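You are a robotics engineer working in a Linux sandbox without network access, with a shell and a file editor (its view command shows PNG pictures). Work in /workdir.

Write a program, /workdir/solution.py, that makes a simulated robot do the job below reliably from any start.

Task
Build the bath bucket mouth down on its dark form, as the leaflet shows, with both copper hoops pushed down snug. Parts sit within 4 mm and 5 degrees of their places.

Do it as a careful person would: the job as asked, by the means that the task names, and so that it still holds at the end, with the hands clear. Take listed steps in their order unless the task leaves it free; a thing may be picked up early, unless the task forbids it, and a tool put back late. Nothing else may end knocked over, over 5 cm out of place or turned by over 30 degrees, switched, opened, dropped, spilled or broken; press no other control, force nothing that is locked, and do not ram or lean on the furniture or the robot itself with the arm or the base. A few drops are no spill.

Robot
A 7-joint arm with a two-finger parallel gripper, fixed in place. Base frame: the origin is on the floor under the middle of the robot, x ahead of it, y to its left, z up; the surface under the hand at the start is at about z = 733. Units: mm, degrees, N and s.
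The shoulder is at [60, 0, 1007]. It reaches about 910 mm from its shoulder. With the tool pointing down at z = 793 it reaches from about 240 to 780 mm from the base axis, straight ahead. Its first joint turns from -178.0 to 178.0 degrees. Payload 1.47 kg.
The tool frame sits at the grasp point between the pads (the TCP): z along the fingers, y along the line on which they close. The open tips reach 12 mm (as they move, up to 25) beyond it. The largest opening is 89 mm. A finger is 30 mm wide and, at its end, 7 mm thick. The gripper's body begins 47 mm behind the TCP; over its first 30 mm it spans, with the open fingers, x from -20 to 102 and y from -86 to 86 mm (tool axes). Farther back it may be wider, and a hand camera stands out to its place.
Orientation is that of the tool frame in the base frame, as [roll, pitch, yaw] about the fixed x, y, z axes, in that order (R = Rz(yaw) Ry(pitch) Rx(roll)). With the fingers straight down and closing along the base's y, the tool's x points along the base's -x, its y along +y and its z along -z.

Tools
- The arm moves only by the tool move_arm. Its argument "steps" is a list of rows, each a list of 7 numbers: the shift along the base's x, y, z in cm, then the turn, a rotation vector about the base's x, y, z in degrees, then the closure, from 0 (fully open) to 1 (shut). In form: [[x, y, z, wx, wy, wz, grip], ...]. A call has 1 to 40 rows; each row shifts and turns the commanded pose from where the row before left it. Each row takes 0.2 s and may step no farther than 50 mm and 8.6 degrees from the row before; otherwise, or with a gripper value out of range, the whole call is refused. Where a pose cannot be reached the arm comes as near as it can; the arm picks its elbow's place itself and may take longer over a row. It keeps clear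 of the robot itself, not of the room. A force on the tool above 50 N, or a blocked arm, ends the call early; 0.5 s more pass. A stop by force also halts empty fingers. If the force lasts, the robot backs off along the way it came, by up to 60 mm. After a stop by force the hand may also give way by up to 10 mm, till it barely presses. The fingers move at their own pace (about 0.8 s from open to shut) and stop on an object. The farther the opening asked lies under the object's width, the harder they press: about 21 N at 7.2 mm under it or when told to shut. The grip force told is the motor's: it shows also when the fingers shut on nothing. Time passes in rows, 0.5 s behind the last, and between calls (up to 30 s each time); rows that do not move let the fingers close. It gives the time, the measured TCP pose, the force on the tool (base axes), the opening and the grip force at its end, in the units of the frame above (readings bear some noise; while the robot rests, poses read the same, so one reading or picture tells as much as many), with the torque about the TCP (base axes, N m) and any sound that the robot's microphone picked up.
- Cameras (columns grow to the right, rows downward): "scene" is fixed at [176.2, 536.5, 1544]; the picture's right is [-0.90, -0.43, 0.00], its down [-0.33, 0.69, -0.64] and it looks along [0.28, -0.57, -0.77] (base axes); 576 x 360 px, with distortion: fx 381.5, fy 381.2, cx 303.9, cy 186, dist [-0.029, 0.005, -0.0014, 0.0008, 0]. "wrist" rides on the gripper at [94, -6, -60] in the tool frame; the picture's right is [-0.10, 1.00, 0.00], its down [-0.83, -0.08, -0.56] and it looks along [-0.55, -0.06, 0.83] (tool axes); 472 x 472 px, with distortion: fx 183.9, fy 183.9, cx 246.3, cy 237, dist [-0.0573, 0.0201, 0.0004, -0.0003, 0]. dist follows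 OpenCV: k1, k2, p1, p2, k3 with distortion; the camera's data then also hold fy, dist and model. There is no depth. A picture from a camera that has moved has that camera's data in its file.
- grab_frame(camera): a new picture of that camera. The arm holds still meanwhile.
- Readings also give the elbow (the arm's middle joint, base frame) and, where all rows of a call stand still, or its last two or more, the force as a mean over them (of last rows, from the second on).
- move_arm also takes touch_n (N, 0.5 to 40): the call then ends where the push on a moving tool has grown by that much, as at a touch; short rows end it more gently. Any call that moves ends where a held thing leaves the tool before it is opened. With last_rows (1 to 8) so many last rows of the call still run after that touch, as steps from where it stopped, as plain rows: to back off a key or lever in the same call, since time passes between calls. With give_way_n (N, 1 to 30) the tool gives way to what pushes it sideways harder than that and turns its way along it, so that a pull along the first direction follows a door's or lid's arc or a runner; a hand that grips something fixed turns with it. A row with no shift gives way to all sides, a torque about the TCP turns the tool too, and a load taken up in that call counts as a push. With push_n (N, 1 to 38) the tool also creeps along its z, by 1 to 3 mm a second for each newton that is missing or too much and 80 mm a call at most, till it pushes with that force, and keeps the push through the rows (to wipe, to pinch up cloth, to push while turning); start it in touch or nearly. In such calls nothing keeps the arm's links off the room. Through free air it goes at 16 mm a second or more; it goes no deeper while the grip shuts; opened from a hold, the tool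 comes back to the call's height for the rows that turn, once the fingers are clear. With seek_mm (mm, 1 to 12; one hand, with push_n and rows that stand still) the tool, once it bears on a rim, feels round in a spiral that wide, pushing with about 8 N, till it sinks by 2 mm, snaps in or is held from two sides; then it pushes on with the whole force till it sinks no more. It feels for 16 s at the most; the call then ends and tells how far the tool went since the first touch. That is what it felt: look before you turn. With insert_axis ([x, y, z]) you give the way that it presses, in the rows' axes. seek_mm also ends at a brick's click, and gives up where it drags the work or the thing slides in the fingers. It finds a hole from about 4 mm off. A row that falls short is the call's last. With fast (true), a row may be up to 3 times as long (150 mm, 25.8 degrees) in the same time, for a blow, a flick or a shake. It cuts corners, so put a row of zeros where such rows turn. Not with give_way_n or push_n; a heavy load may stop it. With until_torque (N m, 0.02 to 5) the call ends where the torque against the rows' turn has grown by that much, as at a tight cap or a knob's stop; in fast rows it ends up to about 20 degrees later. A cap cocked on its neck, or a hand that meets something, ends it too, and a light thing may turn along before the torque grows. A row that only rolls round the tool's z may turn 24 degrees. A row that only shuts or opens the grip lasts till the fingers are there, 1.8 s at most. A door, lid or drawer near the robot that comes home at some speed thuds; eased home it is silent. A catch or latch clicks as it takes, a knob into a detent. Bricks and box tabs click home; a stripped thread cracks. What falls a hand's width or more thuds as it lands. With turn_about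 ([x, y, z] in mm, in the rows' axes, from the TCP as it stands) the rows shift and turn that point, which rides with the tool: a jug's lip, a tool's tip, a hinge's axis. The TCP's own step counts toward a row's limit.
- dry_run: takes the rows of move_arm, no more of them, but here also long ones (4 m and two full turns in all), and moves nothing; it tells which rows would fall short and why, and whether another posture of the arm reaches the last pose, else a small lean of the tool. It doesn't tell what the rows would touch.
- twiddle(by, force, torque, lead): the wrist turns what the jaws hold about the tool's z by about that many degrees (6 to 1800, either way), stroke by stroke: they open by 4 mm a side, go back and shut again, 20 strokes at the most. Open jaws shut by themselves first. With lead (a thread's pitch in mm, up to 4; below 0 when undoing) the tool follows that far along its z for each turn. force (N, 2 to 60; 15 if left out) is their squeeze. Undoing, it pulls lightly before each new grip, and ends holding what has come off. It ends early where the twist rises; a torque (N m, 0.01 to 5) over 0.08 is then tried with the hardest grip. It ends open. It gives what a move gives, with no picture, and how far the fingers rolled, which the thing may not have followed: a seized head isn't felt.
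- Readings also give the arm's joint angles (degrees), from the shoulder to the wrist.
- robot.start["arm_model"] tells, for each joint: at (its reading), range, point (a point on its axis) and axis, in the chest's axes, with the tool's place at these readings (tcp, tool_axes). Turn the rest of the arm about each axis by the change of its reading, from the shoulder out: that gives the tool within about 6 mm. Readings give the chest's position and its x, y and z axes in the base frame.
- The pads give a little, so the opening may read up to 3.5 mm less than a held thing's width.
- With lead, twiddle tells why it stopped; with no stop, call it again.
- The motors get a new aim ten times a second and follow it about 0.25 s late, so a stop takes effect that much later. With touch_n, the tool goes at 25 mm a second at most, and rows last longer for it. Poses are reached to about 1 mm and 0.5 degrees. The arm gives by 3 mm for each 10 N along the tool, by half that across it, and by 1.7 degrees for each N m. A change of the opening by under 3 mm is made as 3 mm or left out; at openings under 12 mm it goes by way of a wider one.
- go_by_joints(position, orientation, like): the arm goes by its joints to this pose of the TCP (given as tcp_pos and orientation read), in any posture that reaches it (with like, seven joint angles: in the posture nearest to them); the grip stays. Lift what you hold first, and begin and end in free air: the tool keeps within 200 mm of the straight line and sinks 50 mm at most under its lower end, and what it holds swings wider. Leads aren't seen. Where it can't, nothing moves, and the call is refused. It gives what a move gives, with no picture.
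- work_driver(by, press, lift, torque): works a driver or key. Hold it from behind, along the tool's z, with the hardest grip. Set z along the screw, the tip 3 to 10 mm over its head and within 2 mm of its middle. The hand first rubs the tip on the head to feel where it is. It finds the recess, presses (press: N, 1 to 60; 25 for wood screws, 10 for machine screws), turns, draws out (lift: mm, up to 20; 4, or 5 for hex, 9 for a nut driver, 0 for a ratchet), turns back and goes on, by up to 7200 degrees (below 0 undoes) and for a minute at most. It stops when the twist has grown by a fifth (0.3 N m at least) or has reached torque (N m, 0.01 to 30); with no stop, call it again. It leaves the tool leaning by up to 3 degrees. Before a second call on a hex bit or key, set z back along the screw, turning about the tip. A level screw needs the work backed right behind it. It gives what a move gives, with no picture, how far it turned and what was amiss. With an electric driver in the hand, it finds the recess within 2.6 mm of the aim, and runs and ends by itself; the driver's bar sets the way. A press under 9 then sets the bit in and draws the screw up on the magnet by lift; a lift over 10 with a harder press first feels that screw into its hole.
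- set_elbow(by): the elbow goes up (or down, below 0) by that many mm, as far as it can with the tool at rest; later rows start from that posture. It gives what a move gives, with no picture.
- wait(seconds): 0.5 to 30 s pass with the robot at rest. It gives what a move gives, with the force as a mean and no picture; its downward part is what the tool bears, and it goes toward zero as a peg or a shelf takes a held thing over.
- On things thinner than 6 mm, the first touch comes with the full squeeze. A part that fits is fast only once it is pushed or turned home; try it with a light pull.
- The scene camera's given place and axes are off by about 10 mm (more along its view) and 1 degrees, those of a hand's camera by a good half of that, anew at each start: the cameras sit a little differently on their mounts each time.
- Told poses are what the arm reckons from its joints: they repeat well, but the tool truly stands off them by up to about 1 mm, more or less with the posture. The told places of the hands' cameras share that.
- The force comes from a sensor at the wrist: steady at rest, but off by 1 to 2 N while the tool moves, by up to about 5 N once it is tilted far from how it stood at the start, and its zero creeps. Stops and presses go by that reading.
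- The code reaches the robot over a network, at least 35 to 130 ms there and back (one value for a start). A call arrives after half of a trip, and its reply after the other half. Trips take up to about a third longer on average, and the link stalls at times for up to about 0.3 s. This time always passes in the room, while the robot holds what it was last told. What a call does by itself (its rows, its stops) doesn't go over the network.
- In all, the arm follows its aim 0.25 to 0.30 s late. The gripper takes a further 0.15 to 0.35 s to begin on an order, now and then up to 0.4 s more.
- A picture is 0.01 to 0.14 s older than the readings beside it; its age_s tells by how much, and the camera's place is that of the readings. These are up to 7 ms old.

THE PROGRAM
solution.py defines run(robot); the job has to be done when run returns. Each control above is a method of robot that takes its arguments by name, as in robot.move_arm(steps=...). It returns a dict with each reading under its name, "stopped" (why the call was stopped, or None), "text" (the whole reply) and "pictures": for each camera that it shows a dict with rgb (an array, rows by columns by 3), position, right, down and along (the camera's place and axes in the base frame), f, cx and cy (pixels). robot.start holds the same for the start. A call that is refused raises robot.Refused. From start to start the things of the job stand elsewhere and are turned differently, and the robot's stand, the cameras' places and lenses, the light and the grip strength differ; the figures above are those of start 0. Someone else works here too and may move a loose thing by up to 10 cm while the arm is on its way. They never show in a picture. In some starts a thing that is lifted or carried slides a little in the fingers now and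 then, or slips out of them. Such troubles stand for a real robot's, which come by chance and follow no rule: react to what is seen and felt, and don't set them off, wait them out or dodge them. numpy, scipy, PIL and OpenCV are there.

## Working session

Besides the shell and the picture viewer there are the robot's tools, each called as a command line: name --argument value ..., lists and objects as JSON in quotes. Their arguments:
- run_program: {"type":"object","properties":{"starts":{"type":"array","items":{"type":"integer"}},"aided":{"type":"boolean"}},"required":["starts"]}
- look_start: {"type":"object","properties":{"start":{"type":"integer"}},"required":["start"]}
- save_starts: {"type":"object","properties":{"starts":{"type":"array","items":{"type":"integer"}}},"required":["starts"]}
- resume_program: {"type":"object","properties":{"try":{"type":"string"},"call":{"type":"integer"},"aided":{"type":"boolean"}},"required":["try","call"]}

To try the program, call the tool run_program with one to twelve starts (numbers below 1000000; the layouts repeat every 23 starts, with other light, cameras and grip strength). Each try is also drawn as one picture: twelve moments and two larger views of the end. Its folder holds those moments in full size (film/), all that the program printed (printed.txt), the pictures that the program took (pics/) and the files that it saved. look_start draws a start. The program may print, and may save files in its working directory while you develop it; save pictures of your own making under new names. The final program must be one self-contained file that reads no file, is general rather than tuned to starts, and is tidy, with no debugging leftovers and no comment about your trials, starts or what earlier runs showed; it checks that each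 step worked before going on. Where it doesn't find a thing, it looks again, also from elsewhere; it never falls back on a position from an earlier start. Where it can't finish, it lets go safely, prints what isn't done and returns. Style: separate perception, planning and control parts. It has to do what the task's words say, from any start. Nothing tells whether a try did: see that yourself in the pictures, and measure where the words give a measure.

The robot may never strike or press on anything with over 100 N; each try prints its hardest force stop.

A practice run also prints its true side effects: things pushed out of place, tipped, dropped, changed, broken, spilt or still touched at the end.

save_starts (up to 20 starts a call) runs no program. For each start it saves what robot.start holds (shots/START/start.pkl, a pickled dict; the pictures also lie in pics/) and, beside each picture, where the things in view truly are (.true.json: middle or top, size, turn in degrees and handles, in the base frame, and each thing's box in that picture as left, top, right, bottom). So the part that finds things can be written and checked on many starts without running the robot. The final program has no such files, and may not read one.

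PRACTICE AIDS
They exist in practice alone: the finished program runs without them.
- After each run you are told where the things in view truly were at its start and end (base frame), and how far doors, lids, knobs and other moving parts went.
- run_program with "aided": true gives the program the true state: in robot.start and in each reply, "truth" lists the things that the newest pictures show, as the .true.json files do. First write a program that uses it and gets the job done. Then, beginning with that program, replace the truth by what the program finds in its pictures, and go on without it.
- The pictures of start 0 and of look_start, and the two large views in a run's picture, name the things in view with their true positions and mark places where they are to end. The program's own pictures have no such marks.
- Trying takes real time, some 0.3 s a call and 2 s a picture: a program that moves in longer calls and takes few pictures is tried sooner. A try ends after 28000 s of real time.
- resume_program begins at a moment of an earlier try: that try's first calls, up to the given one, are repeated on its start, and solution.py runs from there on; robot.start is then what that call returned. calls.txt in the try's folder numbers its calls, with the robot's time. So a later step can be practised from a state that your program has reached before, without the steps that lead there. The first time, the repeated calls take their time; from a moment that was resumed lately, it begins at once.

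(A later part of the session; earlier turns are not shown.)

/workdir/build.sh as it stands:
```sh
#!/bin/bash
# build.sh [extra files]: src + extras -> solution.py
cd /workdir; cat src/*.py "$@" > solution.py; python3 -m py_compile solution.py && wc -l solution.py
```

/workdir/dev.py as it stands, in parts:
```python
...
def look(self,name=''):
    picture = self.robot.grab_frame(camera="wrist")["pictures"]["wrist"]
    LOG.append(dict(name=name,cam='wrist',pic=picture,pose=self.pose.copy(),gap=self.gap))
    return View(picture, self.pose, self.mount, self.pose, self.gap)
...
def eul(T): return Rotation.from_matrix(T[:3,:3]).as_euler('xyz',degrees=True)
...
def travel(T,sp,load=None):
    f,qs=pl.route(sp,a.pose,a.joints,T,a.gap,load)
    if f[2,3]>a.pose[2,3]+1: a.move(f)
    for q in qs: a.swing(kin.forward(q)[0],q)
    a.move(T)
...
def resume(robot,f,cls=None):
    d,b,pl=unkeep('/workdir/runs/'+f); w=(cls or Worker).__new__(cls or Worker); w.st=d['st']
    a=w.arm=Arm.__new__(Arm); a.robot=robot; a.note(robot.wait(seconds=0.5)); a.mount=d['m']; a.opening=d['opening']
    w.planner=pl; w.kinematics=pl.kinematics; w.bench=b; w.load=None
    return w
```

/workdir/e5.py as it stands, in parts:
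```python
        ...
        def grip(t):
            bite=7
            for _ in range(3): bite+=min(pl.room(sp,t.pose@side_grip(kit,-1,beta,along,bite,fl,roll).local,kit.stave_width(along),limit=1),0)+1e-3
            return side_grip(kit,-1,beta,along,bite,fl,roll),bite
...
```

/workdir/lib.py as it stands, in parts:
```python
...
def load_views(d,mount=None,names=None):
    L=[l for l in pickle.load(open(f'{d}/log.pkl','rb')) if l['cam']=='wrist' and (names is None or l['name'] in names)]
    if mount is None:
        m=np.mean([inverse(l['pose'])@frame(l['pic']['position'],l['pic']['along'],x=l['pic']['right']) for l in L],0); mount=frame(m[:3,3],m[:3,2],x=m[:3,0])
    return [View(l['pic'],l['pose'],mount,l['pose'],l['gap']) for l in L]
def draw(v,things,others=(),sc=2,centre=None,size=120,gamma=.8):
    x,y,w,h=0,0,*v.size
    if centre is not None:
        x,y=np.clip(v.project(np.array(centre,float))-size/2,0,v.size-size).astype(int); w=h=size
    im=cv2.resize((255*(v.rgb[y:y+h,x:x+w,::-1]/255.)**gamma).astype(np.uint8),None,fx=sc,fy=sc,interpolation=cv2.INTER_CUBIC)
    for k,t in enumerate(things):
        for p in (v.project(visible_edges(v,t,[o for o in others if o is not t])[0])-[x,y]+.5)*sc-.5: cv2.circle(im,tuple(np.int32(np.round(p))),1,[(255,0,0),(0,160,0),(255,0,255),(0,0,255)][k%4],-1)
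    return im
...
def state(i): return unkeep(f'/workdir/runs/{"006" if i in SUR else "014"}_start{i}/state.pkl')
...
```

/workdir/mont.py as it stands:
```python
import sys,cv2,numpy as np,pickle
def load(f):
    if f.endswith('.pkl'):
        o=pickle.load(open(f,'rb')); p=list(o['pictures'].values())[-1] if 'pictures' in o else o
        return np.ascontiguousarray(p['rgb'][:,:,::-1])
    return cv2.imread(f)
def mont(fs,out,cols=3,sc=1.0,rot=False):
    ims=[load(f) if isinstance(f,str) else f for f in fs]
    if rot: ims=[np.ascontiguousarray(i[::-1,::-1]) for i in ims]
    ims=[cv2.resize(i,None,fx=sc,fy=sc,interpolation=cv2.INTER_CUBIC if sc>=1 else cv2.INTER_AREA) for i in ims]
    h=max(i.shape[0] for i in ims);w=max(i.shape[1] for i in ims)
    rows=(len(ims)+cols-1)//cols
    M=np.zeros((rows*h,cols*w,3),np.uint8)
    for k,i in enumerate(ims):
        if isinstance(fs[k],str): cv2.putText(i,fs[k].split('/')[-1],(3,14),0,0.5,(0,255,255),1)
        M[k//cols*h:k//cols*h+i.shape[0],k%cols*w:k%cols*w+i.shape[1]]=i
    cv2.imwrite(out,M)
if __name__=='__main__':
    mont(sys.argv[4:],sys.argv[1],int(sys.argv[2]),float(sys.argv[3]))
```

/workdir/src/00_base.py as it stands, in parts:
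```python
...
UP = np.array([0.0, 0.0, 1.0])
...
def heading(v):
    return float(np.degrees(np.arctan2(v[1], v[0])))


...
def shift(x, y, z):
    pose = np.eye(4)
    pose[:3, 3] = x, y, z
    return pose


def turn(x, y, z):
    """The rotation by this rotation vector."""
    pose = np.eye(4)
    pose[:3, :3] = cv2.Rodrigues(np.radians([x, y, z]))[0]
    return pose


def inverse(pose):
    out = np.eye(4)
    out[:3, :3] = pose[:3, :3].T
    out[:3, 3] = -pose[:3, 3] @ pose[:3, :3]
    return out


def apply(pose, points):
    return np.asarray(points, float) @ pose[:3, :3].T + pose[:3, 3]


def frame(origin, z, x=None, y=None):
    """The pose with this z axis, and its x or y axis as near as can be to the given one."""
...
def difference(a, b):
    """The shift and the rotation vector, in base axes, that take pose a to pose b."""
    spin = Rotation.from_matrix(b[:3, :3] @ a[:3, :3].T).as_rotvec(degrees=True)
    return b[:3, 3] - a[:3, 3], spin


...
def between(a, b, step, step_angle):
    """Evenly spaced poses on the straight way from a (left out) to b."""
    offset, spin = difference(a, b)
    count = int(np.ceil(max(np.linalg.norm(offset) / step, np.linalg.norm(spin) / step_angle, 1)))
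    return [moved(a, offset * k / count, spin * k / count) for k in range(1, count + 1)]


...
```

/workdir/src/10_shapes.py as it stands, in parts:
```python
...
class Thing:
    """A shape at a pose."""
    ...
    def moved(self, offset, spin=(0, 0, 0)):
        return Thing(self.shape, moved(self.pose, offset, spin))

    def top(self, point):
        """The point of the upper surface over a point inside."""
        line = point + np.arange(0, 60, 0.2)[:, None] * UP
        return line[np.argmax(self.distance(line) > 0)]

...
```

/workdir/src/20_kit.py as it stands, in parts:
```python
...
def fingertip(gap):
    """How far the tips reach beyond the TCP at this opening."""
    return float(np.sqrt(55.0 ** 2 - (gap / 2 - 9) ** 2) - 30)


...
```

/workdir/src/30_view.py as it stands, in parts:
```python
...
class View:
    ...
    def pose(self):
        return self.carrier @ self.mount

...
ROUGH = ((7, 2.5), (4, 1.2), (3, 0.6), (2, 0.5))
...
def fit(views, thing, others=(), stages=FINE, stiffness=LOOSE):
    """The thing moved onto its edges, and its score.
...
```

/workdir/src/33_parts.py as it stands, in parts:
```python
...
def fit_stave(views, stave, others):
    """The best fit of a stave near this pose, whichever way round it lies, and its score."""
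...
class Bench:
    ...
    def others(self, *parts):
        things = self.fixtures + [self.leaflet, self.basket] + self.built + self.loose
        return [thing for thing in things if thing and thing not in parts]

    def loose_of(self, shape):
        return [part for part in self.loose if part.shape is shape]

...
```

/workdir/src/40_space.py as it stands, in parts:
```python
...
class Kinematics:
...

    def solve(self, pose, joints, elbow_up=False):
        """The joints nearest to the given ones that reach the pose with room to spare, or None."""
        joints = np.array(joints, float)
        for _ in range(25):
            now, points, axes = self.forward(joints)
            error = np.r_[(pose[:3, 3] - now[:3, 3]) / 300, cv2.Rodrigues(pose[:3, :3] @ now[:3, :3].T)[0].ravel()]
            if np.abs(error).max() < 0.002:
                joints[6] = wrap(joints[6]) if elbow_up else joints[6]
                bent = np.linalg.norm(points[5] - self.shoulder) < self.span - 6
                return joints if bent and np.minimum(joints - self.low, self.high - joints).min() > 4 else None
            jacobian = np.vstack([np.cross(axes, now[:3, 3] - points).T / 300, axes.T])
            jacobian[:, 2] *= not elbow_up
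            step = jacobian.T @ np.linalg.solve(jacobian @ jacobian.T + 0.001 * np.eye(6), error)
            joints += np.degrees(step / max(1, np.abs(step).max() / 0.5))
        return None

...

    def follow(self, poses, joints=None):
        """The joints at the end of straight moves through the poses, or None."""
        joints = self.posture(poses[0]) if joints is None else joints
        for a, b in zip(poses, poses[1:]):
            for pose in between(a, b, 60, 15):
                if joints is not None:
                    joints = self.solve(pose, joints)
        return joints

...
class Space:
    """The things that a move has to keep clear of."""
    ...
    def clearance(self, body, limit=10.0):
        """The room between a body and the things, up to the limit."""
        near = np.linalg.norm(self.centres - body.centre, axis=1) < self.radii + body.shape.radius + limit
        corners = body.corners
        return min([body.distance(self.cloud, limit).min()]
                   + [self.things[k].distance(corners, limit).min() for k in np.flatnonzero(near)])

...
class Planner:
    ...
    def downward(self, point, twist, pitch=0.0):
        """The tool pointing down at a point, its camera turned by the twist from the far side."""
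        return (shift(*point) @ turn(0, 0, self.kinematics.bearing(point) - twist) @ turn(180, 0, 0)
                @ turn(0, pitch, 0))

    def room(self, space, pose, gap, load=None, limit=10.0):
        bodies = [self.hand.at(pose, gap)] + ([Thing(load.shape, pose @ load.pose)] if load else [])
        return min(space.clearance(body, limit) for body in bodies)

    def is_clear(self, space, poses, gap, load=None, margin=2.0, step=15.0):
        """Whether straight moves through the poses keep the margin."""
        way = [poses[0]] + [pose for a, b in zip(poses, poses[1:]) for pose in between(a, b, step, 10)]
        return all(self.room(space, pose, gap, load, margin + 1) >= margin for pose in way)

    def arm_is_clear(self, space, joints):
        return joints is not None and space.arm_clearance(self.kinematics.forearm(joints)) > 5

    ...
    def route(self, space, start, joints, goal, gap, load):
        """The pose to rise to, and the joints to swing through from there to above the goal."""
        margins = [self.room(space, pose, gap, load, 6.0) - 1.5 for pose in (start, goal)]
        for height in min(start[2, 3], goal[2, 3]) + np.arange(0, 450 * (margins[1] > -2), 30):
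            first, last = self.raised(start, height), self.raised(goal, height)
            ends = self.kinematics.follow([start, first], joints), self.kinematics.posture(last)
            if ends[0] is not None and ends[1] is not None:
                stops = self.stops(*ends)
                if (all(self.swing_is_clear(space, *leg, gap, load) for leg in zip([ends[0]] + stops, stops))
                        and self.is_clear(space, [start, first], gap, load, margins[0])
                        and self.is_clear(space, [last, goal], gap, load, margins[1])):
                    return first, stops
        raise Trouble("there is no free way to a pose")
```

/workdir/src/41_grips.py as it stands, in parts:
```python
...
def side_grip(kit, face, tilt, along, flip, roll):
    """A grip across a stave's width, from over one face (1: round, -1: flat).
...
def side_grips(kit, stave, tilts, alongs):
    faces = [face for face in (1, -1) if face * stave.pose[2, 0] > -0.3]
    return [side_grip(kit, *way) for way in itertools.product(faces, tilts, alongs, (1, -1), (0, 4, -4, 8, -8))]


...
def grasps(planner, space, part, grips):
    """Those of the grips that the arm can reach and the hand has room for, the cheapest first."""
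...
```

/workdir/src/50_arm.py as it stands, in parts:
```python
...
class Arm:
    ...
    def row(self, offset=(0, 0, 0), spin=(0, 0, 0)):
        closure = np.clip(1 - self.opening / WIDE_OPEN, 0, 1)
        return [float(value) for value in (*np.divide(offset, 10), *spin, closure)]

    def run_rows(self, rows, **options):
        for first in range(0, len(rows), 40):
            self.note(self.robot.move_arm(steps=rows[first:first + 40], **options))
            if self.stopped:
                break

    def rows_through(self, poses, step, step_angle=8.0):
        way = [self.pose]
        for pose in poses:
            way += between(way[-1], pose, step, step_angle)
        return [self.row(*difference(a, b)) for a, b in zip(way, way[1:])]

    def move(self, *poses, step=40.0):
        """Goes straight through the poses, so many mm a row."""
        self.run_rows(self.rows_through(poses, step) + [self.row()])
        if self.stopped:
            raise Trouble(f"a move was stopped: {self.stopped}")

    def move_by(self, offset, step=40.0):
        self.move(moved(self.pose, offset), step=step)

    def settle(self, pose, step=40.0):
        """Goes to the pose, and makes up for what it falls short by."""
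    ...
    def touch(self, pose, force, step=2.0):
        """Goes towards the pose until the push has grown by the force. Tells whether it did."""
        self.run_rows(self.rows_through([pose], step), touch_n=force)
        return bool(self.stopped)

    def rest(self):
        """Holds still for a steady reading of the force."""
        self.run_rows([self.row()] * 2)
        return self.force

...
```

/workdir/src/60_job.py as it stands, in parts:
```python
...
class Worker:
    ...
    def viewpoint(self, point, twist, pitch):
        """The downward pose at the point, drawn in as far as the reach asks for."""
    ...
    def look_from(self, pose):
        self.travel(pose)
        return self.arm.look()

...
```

View /workdir/v/a.png

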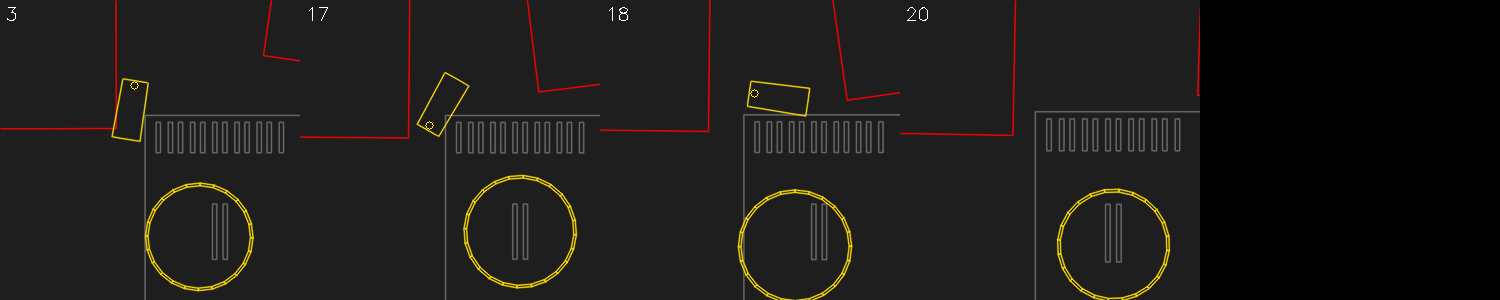

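```bash
cd /workdir && cat > e6.py <<'E'
def main(robot):
    w=resume(robot,'014_start9/state.pkl'); a=w.arm; b=w.bench; kit=b.kit; pl=w.planner; B=b.board
    def near(x,y): return min(b.loose_of(kit.stave),key=lambda t:np.linalg.norm(t.centre-apply(B,(x,y,0))))
    def see(t,*ts):
        V=[w.look_from(w.viewpoint(t.centre+UP*130+d*B[:3,0],0,15)) for d in (-60,0)]
        return max((fit_stave(V,x,b.others()) for x in (t,*ts)),key=lambda r:r[1])
    def spins(t):
        a.grip(0); sg=1
        for along,edge,lean in ((0,0,0),(0,0,30),(33,0,30),(0,90,30),(38,90,30),(33,45,30)):
            sp=Space(b.others()); ok=None
            for az,flip,e in itertools.product((0,180),(90,-90),(1,-1)):
                p=t.top(apply(t.pose,(0,0,e*along)))
                C=shift(*p)@turn(0,0,heading(t.pose[:3,2])+90+edge+az)@turn(0,180-lean,0)@turn(0,0,flip)
                tips=apply(C,[(x,y,fingertip(0)) for x in (-15,15) for y in (-7,7)]); C=moved(C,p-tips[tips[:,2]<tips[:,2].min()+.5].mean(0))
                g=t.moved(0*UP,sg*35*UP); E=g.pose@inverse(t.pose)@C
                way=[moved(C,40*UP),C,E,moved(E,40*UP)]
                if pl.arm_is_clear(sp,pl.kinematics.follow(way)) and pl.is_clear(sp,way,0,margin=2): ok=1; break
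            if not ok: print('skip',along,edge,lean); continue
            w.travel(way[0]); a.move(moved(C,4*UP)); a.touch(moved(C,-5*UP),3,1); a.rest(); a.move_by(-1.3*UP); f=a.rest(); C=a.pose
            a.move(*[P@inverse(t.pose)@C for P in between(t.pose,g.pose,4,3)]); f2=a.force; a.move_by(40*UP)
            n,sc=see(t,g,t.moved(0*UP,sg*17*UP)); D=difference(t.pose,n.pose); print(along,edge,lean,f[2],f2[2],D[0].round(),(sg*D[1][2]).round(),round(sc,2)); t=n; sg=-sg
        return t
    t=near(0,420); b.loose.remove(t); print(t.pose[2,0])
    a.grip(0); C=pl.downward(t.top(t.centre),90)@shift(0,0,-fingertip(0)); C=max((C,C@turn(0,0,180)),key=lambda P:pl.room(Space(b.others()),P,0))
    w.travel(moved(C,40*UP)); a.touch(moved(C,-5*UP),3,2); a.rest(); a.move_by(-1.3*UP); d=B[:3,:3]@[-70,60,0]; a.move_by(d,5); a.move_by(40*UP)
    t,sc=see(t.moved(d),t); t=spins(t)
    for roll,tilt,along in ((4,22,30),(8,0,0),(8,35,18),(12,0,0)):
        sp=Space(b.others()); t=t.moved(-sp.clearance(t)*UP)
        g=next(grasps(pl,sp,t,[side_grip(kit,-1,tilt,along,f,roll) for f in (1,-1)]),None)
        if not g: print('skip',roll); continue
        a.grip(g.opening); w.travel(g.before); a.settle(g.pose,10); a.grip(0); a.move_by(40*UP,10); H=inverse(g.pose)@t.pose
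        h,s2=fit([a.look()],Thing(kit.stave,a.pose@H),(),ROUGH); D=inverse(a.pose@H)@h.pose
        print('roll',roll,tilt,a.gap,round(g.grip.width,1),round(s2,2),D[:3,3].round(1),eul(D).round(1))
        a.touch(moved(g.pose,3*UP),3,4); a.grip(g.opening); a.move_by(30*UP); t,sc=see(t)
    b.loose.append(t); t=near(15,-160); b.loose.remove(t); sp=Space(b.others()); print(t.pose[2,0])
    g=next(grasps(pl,sp,t,side_grips(kit,t,(0,-14),(0,)))); a.grip(g.opening); w.travel(g.before); a.settle(g.pose,10); a.grip(0); a.move_by(40*UP,10)
    d=apply(B,(-40,560,-3))-t.centre; w.travel(moved(g.pose,d+30*UP)); a.move_by(-28*UP,10); a.grip(g.opening); a.move_by(30*UP)
    spins(see(t.moved(d))[0])
E
./build.sh dev.py e6.py
```

```text
1524 solution.py
```

resume_program --try "014_start9" --call 57

```text
start 9: the program crashed; ended at 131 s after 41 calls; force stops 0; side effects: none; picture: runs/017_start9/film.png
truly, at the start (base frame, mm): bucket bottom middle [367.0, 171.0, 817.0], turned -176.0 degrees; bucket stave middle [593.0, 219.0, 739.0], turned 53.0 degrees; bucket stave middle [529.0, 122.0, 791.0], turned 94.0 degrees; bucket stave middle [527.0, 159.0, 791.0], turned 94.0 degrees; bucket stave middle [524.0, 196.0, 791.0], turned 94.0 degrees; bucket stave middle [521.0, 233.0, 791.0], turned 94.0 degrees; bucket stave middle [409.0, 328.0, 743.0], turned -111.0 degrees; bucket stave middle [468.0, -243.0, 747.0], turned 4.0 degrees; bucket stave middle [557.0, -267.0, 791.0], turned -86.0 degrees; bucket stave middle [560.0, -304.0, 791.0], turned -86.0 degrees; bucket stave middle [563.0, -341.0, 791.0], turned -86.0 degrees; bucket stave middle [565.0, -378.0, 791.0], turned -86.0 degrees; bucket stave middle [568.0, -415.0, 791.0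], turned -86.0 degrees; large copper hoop middle [367.0, 171.0, 750.0], turned 94.0 degrees; small copper hoop middle [384.0, -398.0, 750.0], turned 28.0 degrees; bucket form middle [441.0, -80.0, 784.0], turned -86.0 degrees
truly, at the end (base frame, mm): bucket bottom middle [367.0, 171.0, 817.0], turned -176.0 degrees; bucket stave middle [593.0, 219.0, 739.0], turned 53.0 degrees; bucket stave middle [524.0, 196.0, 791.0], turned 94.0 degrees; bucket stave middle [521.0, 233.0, 791.0], turned 94.0 degrees; bucket stave middle [409.0, 329.0, 742.0], turned -111.0 degrees; large copper hoop middle [367.0, 171.0, 750.0], turned 94.0 degrees; small copper hoop middle [384.0, -398.0, 750.0], turned 28.0 degrees; blue pyjama top middle [658.0, 495.0, 770.0], its own corners (two of the hem, then the upper outer ends) [[668.0, 416.0, 740.0], [655.0, 488.0, 740.0], [752.0, 551.0, 739.0], [585.0, 435.0, 739.0]], the middle of its top edge [675.0, 581.0, 743.0], 21% lying open; pyjama basket middle [667.0, 493.0, 780.0], turned 4.0 degrees; bucket form middle [441.0, -80.0, 784.0], turned -86.0 degrees; bucket work board middle [423.0, -81.0, 752.0], turned -86.0 degrees
-0.9882106564420763
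0 0 0 2.9 3.6 [-0. -0. -2.] 0.0 0.63
Traceback (most recent call last):
  File "solution.py", line 1457, in run
    try: main(robot)
         ~~~~^^^^^^^
  File "solution.py", line 1512, in main
    t,sc=see(t.moved(d),t); t=spins(t)
                              ~~~~~^^^
  File "solution.py", line 1507, in spins
    n,sc=see(t,g,t.moved(0*UP,sg*17*UP)); D=difference(t.pose,n.pose); print(along,edge,lean,f[2],f2[2],D[0].round(),(sg*D[1][2]).round(),round(sc,2)); t=n; sg=-sg
         ~~~^^^^^^^^^^^^^^^^^^^^^^^^^^^^
  File "solution.py", line 1491, in see
    V=[w.look_from(w.viewpoint(t.centre+UP*130+d*B[:3,0],0,15)) for d in (-60,0)]
       ~~~~~~~~~~~^^^^^^^^^^^^^^^^^^^^^^^^^^^^^^^^^^^^^^^^^^^^^
  File "solution.py", line 1392, in look_from
    self.travel(pose)
    ~~~~~~~~~~~^^^^^^
  File "solution.py", line 1375, in travel
    above, stops = self.planner.route(Space(self.bench.others()), arm.pose, arm.joints, goal, arm.gap, self.load)
                   ~~~~~~~~~~~~~~~~~~^^^^^^^^^^^^^^^^^^^^^^^^^^^^^^^^^^^^^^^^^^^^^^^^^^^^^^^^^^^^^^^^^^^^^^^^^^^^
  File "solution.py", line 1066, in route
    raise Trouble("there is no free way to a pose")
<run_path>.Trouble: there is no free way to a pose
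```

```bash
cd /workdir && ls runs/017_start9 runs/017_start9/pics | head -30; sed -n '58,80p' runs/017_start9/calls.txt | cut -c1-200; python - <<'E'
from lib import *
d,b,pl=state(9); V=load_views('runs/017_start9',d['m']); c=np.array([409,328,743.])
mont([draw(v,[],sc=2,centre=c,size=200) for v in V[:3]],'v/a.png',3)
t=min(b.loose,key=lambda t:np.linalg.norm(t.centre-c)); print(inverse(b.board)@t.pose)
E
```

```text
runs/017_start9:
calls.txt
film
film.png
log.pkl
pics
printed.txt
solution.py

runs/017_start9/pics:
084_wrist.json
084_wrist.png
088_wrist.json
088_wrist.png
103_wrist.json
103_wrist.png
106_wrist.json
106_wrist.png
58 71.0 s wait
59 72.0 s move_arm
60 75.9 s go_by_joints
61 77.1 s move_arm
62 82.4 s move_arm
63 83.4 s move_arm
64 84.4 s move_arm
65 89.0 s move_arm
66 90.0 s move_arm
67 92.8 s go_by_joints
68 93.8 s move_arm
69 93.9 s grab_frame
70 94.9 s go_by_joints
71 95.9 s move_arm
72 95.9 s grab_frame
73 97.2 s move_arm
74 98.5 s go_by_joints
75 99.5 s move_arm
76 100.5 s move_arm
77 102.0 s move_arm
78 103.0 s move_arm
79 104.0 s move_arm
80 105.0 s move_arm
[[  0.01  -0.41   0.91  -2.79]
 [ -0.15   0.9    0.41 409.05]
 [ -0.99  -0.14  -0.06   1.05]
 [  0.     0.     0.     1.  ]]
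```

View /workdir/v/a.png

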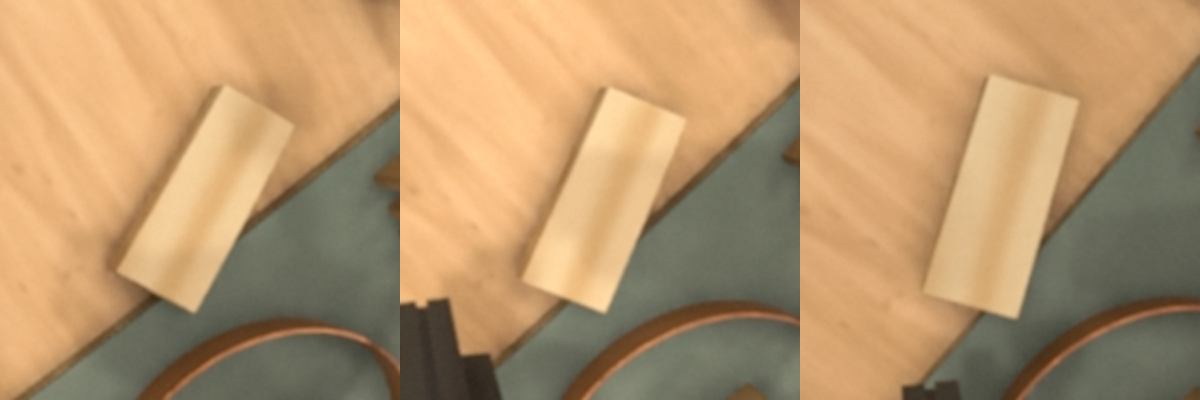

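```bash
cd /workdir && python - <<'E'
s=open('e6.py').read()
s=s.replace("t.centre+UP*130+d*B[:3,0],0,15)) for d in (-60,0)","t.centre+UP*150+d*B[:3,0],0,15)) for d in (-40,40)")
s=s.replace("d=B[:3,:3]@[-70,60,0]; a.move_by(d,5);","d=B[:3,:3]@[-60,80,0]; a.run_rows(a.rows_through([moved(a.pose,d)],3),push_n=4,insert_axis=[0,0,-1]); print(a.force,a.stopped,difference(C,a.pose)[0]);")
s=s.replace("a.move(*[P@inverse(t.pose)@C for P in between(t.pose,g.pose,4,3)]);","a.run_rows(a.rows_through([P@inverse(t.pose)@C for P in between(t.pose,g.pose,4,3)],10),push_n=4,insert_axis=[0,0,-1]);")
s=s.replace("(-40,560,-3)","(-60,600,-3)")
open('e6.py','w').write(s)
s=open('dev.py').read()
s=s.replace("    try: main(robot)\n","    try: main(robot)\n    except Exception as e:\n        import traceback; print('EXC',repr(e),[(f.name,f.lineno) for f in traceback.extract_tb(e.__traceback__)])\n")
open('dev.py','w').write(s)
E
./build.sh dev.py e6.py
```

```text
1526 solution.py
```

resume_program --try "014_start9" --call 57

```text
start 9: the program ran to its end; ended at 137 s after 41 calls; force stops 0; side effects: none; picture: runs/018_start9/film.png
truly, at the start (base frame, mm): bucket bottom middle [367.0, 171.0, 817.0], turned -176.0 degrees; bucket stave middle [593.0, 219.0, 739.0], turned 53.0 degrees; bucket stave middle [529.0, 122.0, 791.0], turned 94.0 degrees; bucket stave middle [527.0, 159.0, 791.0], turned 94.0 degrees; bucket stave middle [524.0, 196.0, 791.0], turned 94.0 degrees; bucket stave middle [521.0, 233.0, 791.0], turned 94.0 degrees; bucket stave middle [409.0, 328.0, 743.0], turned -111.0 degrees; bucket stave middle [468.0, -243.0, 747.0], turned 4.0 degrees; bucket stave middle [557.0, -267.0, 791.0], turned -86.0 degrees; bucket stave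 middle [560.0, -304.0, 791.0], turned -86.0 degrees; bucket stave middle [563.0, -341.0, 791.0], turned -86.0 degrees; bucket stave middle [565.0, -378.0, 791.0], turned -86.0 degrees; bucket stave middle [568.0, -415.0, 791.0], turned -86.0 degrees; large copper hoop middle [367.0, 171.0, 750.0], turned 94.0 degrees; small copper hoop middle [384.0, -398.0, 750.0], turned 28.0 degrees; bucket form middle [441.0, -80.0, 784.0], turned -86.0 degrees
truly, at the end (base frame, mm): bucket bottom middle [367.0, 171.0, 817.0], turned -176.0 degrees; bucket stave middle [593.0, 219.0, 739.0], turned 53.0 degrees; bucket stave middle [524.0, 196.0, 791.0], turned 94.0 degrees; bucket stave middle [521.0, 233.0, 791.0], turned 94.0 degrees; bucket stave middle [409.0, 330.0, 742.0], turned -111.0 degrees; large copper hoop middle [367.0, 171.0, 750.0], turned 94.0 degrees; small copper hoop middle [384.0, -398.0, 750.0], turned 28.0 degrees; blue pyjama top middle [658.0, 495.0, 770.0], its own corners (two of the hem, then the upper outer ends) [[668.0, 416.0, 740.0], [655.0, 488.0, 740.0], [752.0, 551.0, 739.0], [585.0, 435.0, 739.0]], the middle of its top edge [675.0, 581.0, 743.0], 21% lying open; pyjama basket middle [667.0, 493.0, 780.0], turned 4.0 degrees; bucket form middle [441.0, -80.0, 784.0], turned -86.0 degrees; bucket work board middle [423.0, -81.0, 752.0], turned -86.0 degrees
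-0.9882106564420763
[ 0.8 -1.7  3.7] None [-64.25  75.06 -14.9 ]
0 0 0 2.6 3.8 [ 0. -0.  1.] 0.0 0.63
EXC Trouble('there is no free way to a pose') [('run', 1457), ('main', 1514), ('spins', 1509), ('see', 1493), ('look_from', 1392), ('travel', 1375), ('route', 1066)]
```

```bash
cd /workdir && python - <<'E'
s=open('src/40_space.py').read()
s=s.replace('''    def solve(self, pose, joints, elbow_up=False):
        """The joints nearest to the given ones that reach the pose with room to spare, or None."""''','''    def solve(self, pose, joints, elbow_up=False, spare=5.0):
        """The joints nearest to the given ones that reach the pose with some way to spare, or None."""''')
s=s.replace("< self.span - 6\n","< self.span - spare\n").replace("return joints if bent and np.minimum(joints - self.low, self.high - joints).min() > 4 else None","within = np.minimum(joints - self.low, self.high - joints).min() > spare\n                return joints if bent and within else None")
s=s.replace("def follow(self, poses, joints=None):","def follow(self, poses, joints=None, spare=5.0):").replace("joints = self.solve(pose, joints)\n        return","joints = self.solve(pose, joints, spare=spare)\n        return")
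s=s.replace("self.kinematics.follow([start, first], joints)","self.kinematics.follow([start, first], joints, -2)")
open('src/40_space.py','w').write(s)
E
cat > e6.py <<'E'
def main(robot):
    w=resume(robot,'014_start9/state.pkl'); a=w.arm; b=w.bench; kit=b.kit; pl=w.planner; B=b.board
    def near(x,y): return min(b.loose_of(kit.stave),key=lambda t:np.linalg.norm(t.centre-apply(B,(x,y,0))))
    def see(t,*ts):
        V=[w.look_from(w.viewpoint(t.centre+UP*150+d*B[:3,0],0,15)) for d in (-40,40)]
        return max((fit_stave(V,x,b.others()) for x in (t,*ts)),key=lambda r:r[1])
    def spins(t):
        a.grip(0); sg=1
        for along,edge,lean,fl in ((0,0,0,90),(0,0,30,0),(0,0,30,90),(33,0,30,90),(42,0,30,0),(42,90,30,0),(38,90,30,90),(42,45,30,45)):
            sp=Space(b.others()); ok=None
            for az,flip,e in itertools.product((0,180),(fl,fl+180),(1,-1)):
                p=t.top(apply(t.pose,(0,0,e*along)))
                C=shift(*p)@turn(0,0,heading(t.pose[:3,2])+90+edge+az)@turn(0,180-lean,0)@turn(0,0,flip)
                tips=apply(C,[(x,y,fingertip(0)) for x in (-15,15) for y in (-7,7)]); C=moved(C,p-tips[tips[:,2]<tips[:,2].min()+.5].mean(0))
                g=t.moved(sg*20*np.array([0,1,0]),sg*35*UP); E=g.pose@inverse(t.pose)@C
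                way=[moved(C,40*UP),C,E,moved(E,40*UP)]
                if pl.arm_is_clear(sp,pl.kinematics.follow(way)) and pl.is_clear(sp,way,0,margin=2): ok=1; break
            if not ok: print('skip',along,edge,lean); continue
            w.travel(way[0]); a.move(moved(C,4*UP)); a.touch(moved(C,-5*UP),3,1); C=a.pose
            a.run_rows([a.row()]*3+a.rows_through([P@inverse(t.pose)@C for P in between(t.pose,g.pose,4,3)],10),push_n=4,insert_axis=[0,0,-1]); f2=a.force; a.move_by(40*UP)
            n,sc=see(t,*[Thing(t.shape,P) for P in between(t.pose,g.pose,8,20)],t.moved(g.centre-t.centre)); D=difference(t.pose,n.pose); print(along,edge,lean,fl,f2,sg*D[0].round(),(sg*D[1][2]).round(),round(sc,2)); t=n; sg=-sg
        return t
    def carry(t,x,y):
        b.loose.remove(t); sp=Space(b.others()); print(t.pose[2,0])
        g=next(grasps(pl,sp,t,side_grips(kit,t,(0,-14,14),(0,15,30,-15,-30)))); a.grip(g.opening); w.travel(g.before); a.settle(g.pose,10); a.grip(0); a.move_by(40*UP,10); print(g.grip.cost,a.gap)
        P=frame(apply(B,(x,y,-3)),t.pose[:3,2]*(1,1,0),x=UP*t.pose[2,0]); w.travel(moved(P@inverse(t.pose)@g.pose,30*UP)); a.touch(moved(a.pose,-30*UP),3,4); a.grip(g.opening); a.move_by(30*UP)
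        return see(Thing(t.shape,P))[0]
    t=spins(carry(near(0,420),-20,500))
    for roll,tilt,along in ((0,22,30),(4,22,30),(8,0,0),(8,35,18),(12,0,0)):
        sp=Space(b.others()); t=t.moved(-sp.clearance(t)*UP)
        g=next(grasps(pl,sp,t,[side_grip(kit,-1,tilt*e,along*e,f,roll) for e in (1,-1) for f in (1,-1)]),None)
        if not g: print('skip',roll); continue
        a.grip(g.opening); w.travel(g.before); a.settle(g.pose,10); a.grip(0); a.move_by(40*UP,10); H=inverse(g.pose)@t.pose
        h,s2=fit([a.look()],Thing(kit.stave,a.pose@H),(),ROUGH); D=inverse(a.pose@H)@h.pose
        print('roll',roll,tilt,a.gap,round(g.grip.width,1),round(s2,2),D[:3,3].round(1),eul(D).round(1))
        a.touch(moved(g.pose,3*UP),3,4); a.grip(g.opening); a.move_by(30*UP); t,sc=see(t)
    b.loose.append(t); b.loose.append(carry(t,-60,-165))
    spins(carry(near(15,-160),-20,500))
E
./build.sh dev.py e6.py
```

```text
1527 solution.py
```

resume_program --try "014_start9" --call 57

```text
start 9: the program ran to its end; ended at 476 s after 270 calls; force stops 0; side effects: none; picture: runs/019_start9/film.png
truly, at the start (base frame, mm): bucket bottom middle [367.0, 171.0, 817.0], turned -176.0 degrees; bucket stave middle [593.0, 219.0, 739.0], turned 53.0 degrees; bucket stave middle [529.0, 122.0, 791.0], turned 94.0 degrees; bucket stave middle [527.0, 159.0, 791.0], turned 94.0 degrees; bucket stave middle [524.0, 196.0, 791.0], turned 94.0 degrees; bucket stave middle [521.0, 233.0, 791.0], turned 94.0 degrees; bucket stave middle [409.0, 328.0, 743.0], turned -111.0 degrees; bucket stave middle [468.0, -243.0, 747.0], turned 4.0 degrees; bucket stave middle [557.0, -267.0, 791.0], turned -86.0 degrees; bucket stave middle [560.0, -304.0, 791.0],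 turned -86.0 degrees; bucket stave middle [563.0, -341.0, 791.0], turned -86.0 degrees; bucket stave middle [565.0, -378.0, 791.0], turned -86.0 degrees; bucket stave middle [568.0, -415.0, 791.0], turned -86.0 degrees; large copper hoop middle [367.0, 171.0, 750.0], turned 94.0 degrees; small copper hoop middle [384.0, -398.0, 750.0], turned 28.0 degrees; bucket form middle [441.0, -80.0, 784.0], turned -86.0 degrees
truly, at the end (base frame, mm): bucket bottom middle [367.0, 171.0, 817.0], turned -176.0 degrees; bucket stave middle [593.0, 219.0, 739.0], turned 53.0 degrees; bucket stave middle [529.0, 122.0, 791.0], turned 94.0 degrees; bucket stave middle [527.0, 159.0, 791.0], turned 94.0 degrees; bucket stave middle [524.0, 196.0, 791.0], turned 94.0 degrees; bucket stave middle [521.0, 233.0, 791.0], turned 94.0 degrees; bucket stave middle [387.0, -239.0, 747.0], turned -165.0 degrees; bucket stave middle [388.0, 417.0, 739.0], turned 4.0 degrees; large copper hoop middle [367.0, 171.0, 750.0], turned 94.0 degrees; small copper hoop middle [384.0, -398.0, 750.0], turned 28.0 degrees; blue pyjama top middle [658.0, 495.0, 770.0], its own corners (two of the hem, then the upper outer ends) [[668.0, 416.0, 740.0], [655.0, 488.0, 740.0], [752.0, 551.0, 739.0], [585.0, 435.0, 739.0]], the middle of its top edge [675.0, 581.0, 743.0], 21% lying open; pyjama basket middle [667.0, 493.0, 780.0], turned 4.0 degrees
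-0.9882106564420763
0.0 45.6
0 0 0 90 [-1.8 -0.9  3.2] [ 0.  2. -1.] 2.0 0.68
0 0 30 0 [ 0.8 -0.1  3.5] [1. 2. 0.] 1.0 0.65
0 0 30 90 [ 0.2 -0.3  1.5] [1. 0. 1.] 0.0 0.63
33 0 30 90 [ 0.6 -1.4  3.8] [-0.  0.  0.] 0.0 0.66
42 0 30 0 [-1.5 -1.   4.5] [ 0.  1. -0.] 0.0 0.67
42 90 30 0 [ 0.3 -1.1  4.2] [ 0. -2. -0.] -3.0 0.69
38 90 30 90 [-2.2 -1.2  4.7] [-0. -2. -0.] -3.0 0.66
42 45 30 45 [ 0.4 -0.5  3.6] [0. 0. 0.] 0.0 0.65
roll 0 22 43.2 43.9 0.65 [ 3.1  1.1 -0.5] [-0.7 -1.5 -3.1]
skip 4
skip 8
skip 8
skip 12
0.9998952337094941
0.0 45.1
0.9999500521379074
0.0 45.6
0 0 0 90 [-1.1 -1.9  4. ] [-0.  0.  0.] 0.0 0.59
0 0 30 0 [-1.6  0.2  3.3] [-0.  0.  0.] 0.0 0.62
0 0 30 90 [-0.5  0.5  3.5] [-0. -0. -0.] 0.0 0.6
33 0 30 90 [-1.6 -1.6  4.6] [-1. -0. -1.] -0.0 0.55
42 0 30 0 [-3.2  0.2  4.9] [-1. -1. -0.] -0.0 0.59
42 90 30 0 [-2.1 -1.2  4. ] [-1. -1.  1.] 0.0 0.61
38 90 30 90 [-1.3 -1.3  4.3] [1. 0. 0.] 0.0 0.62
42 45 30 45 [-1.5 -0.3  4.5] [-0.  0.  0.] -0.0 0.61
```

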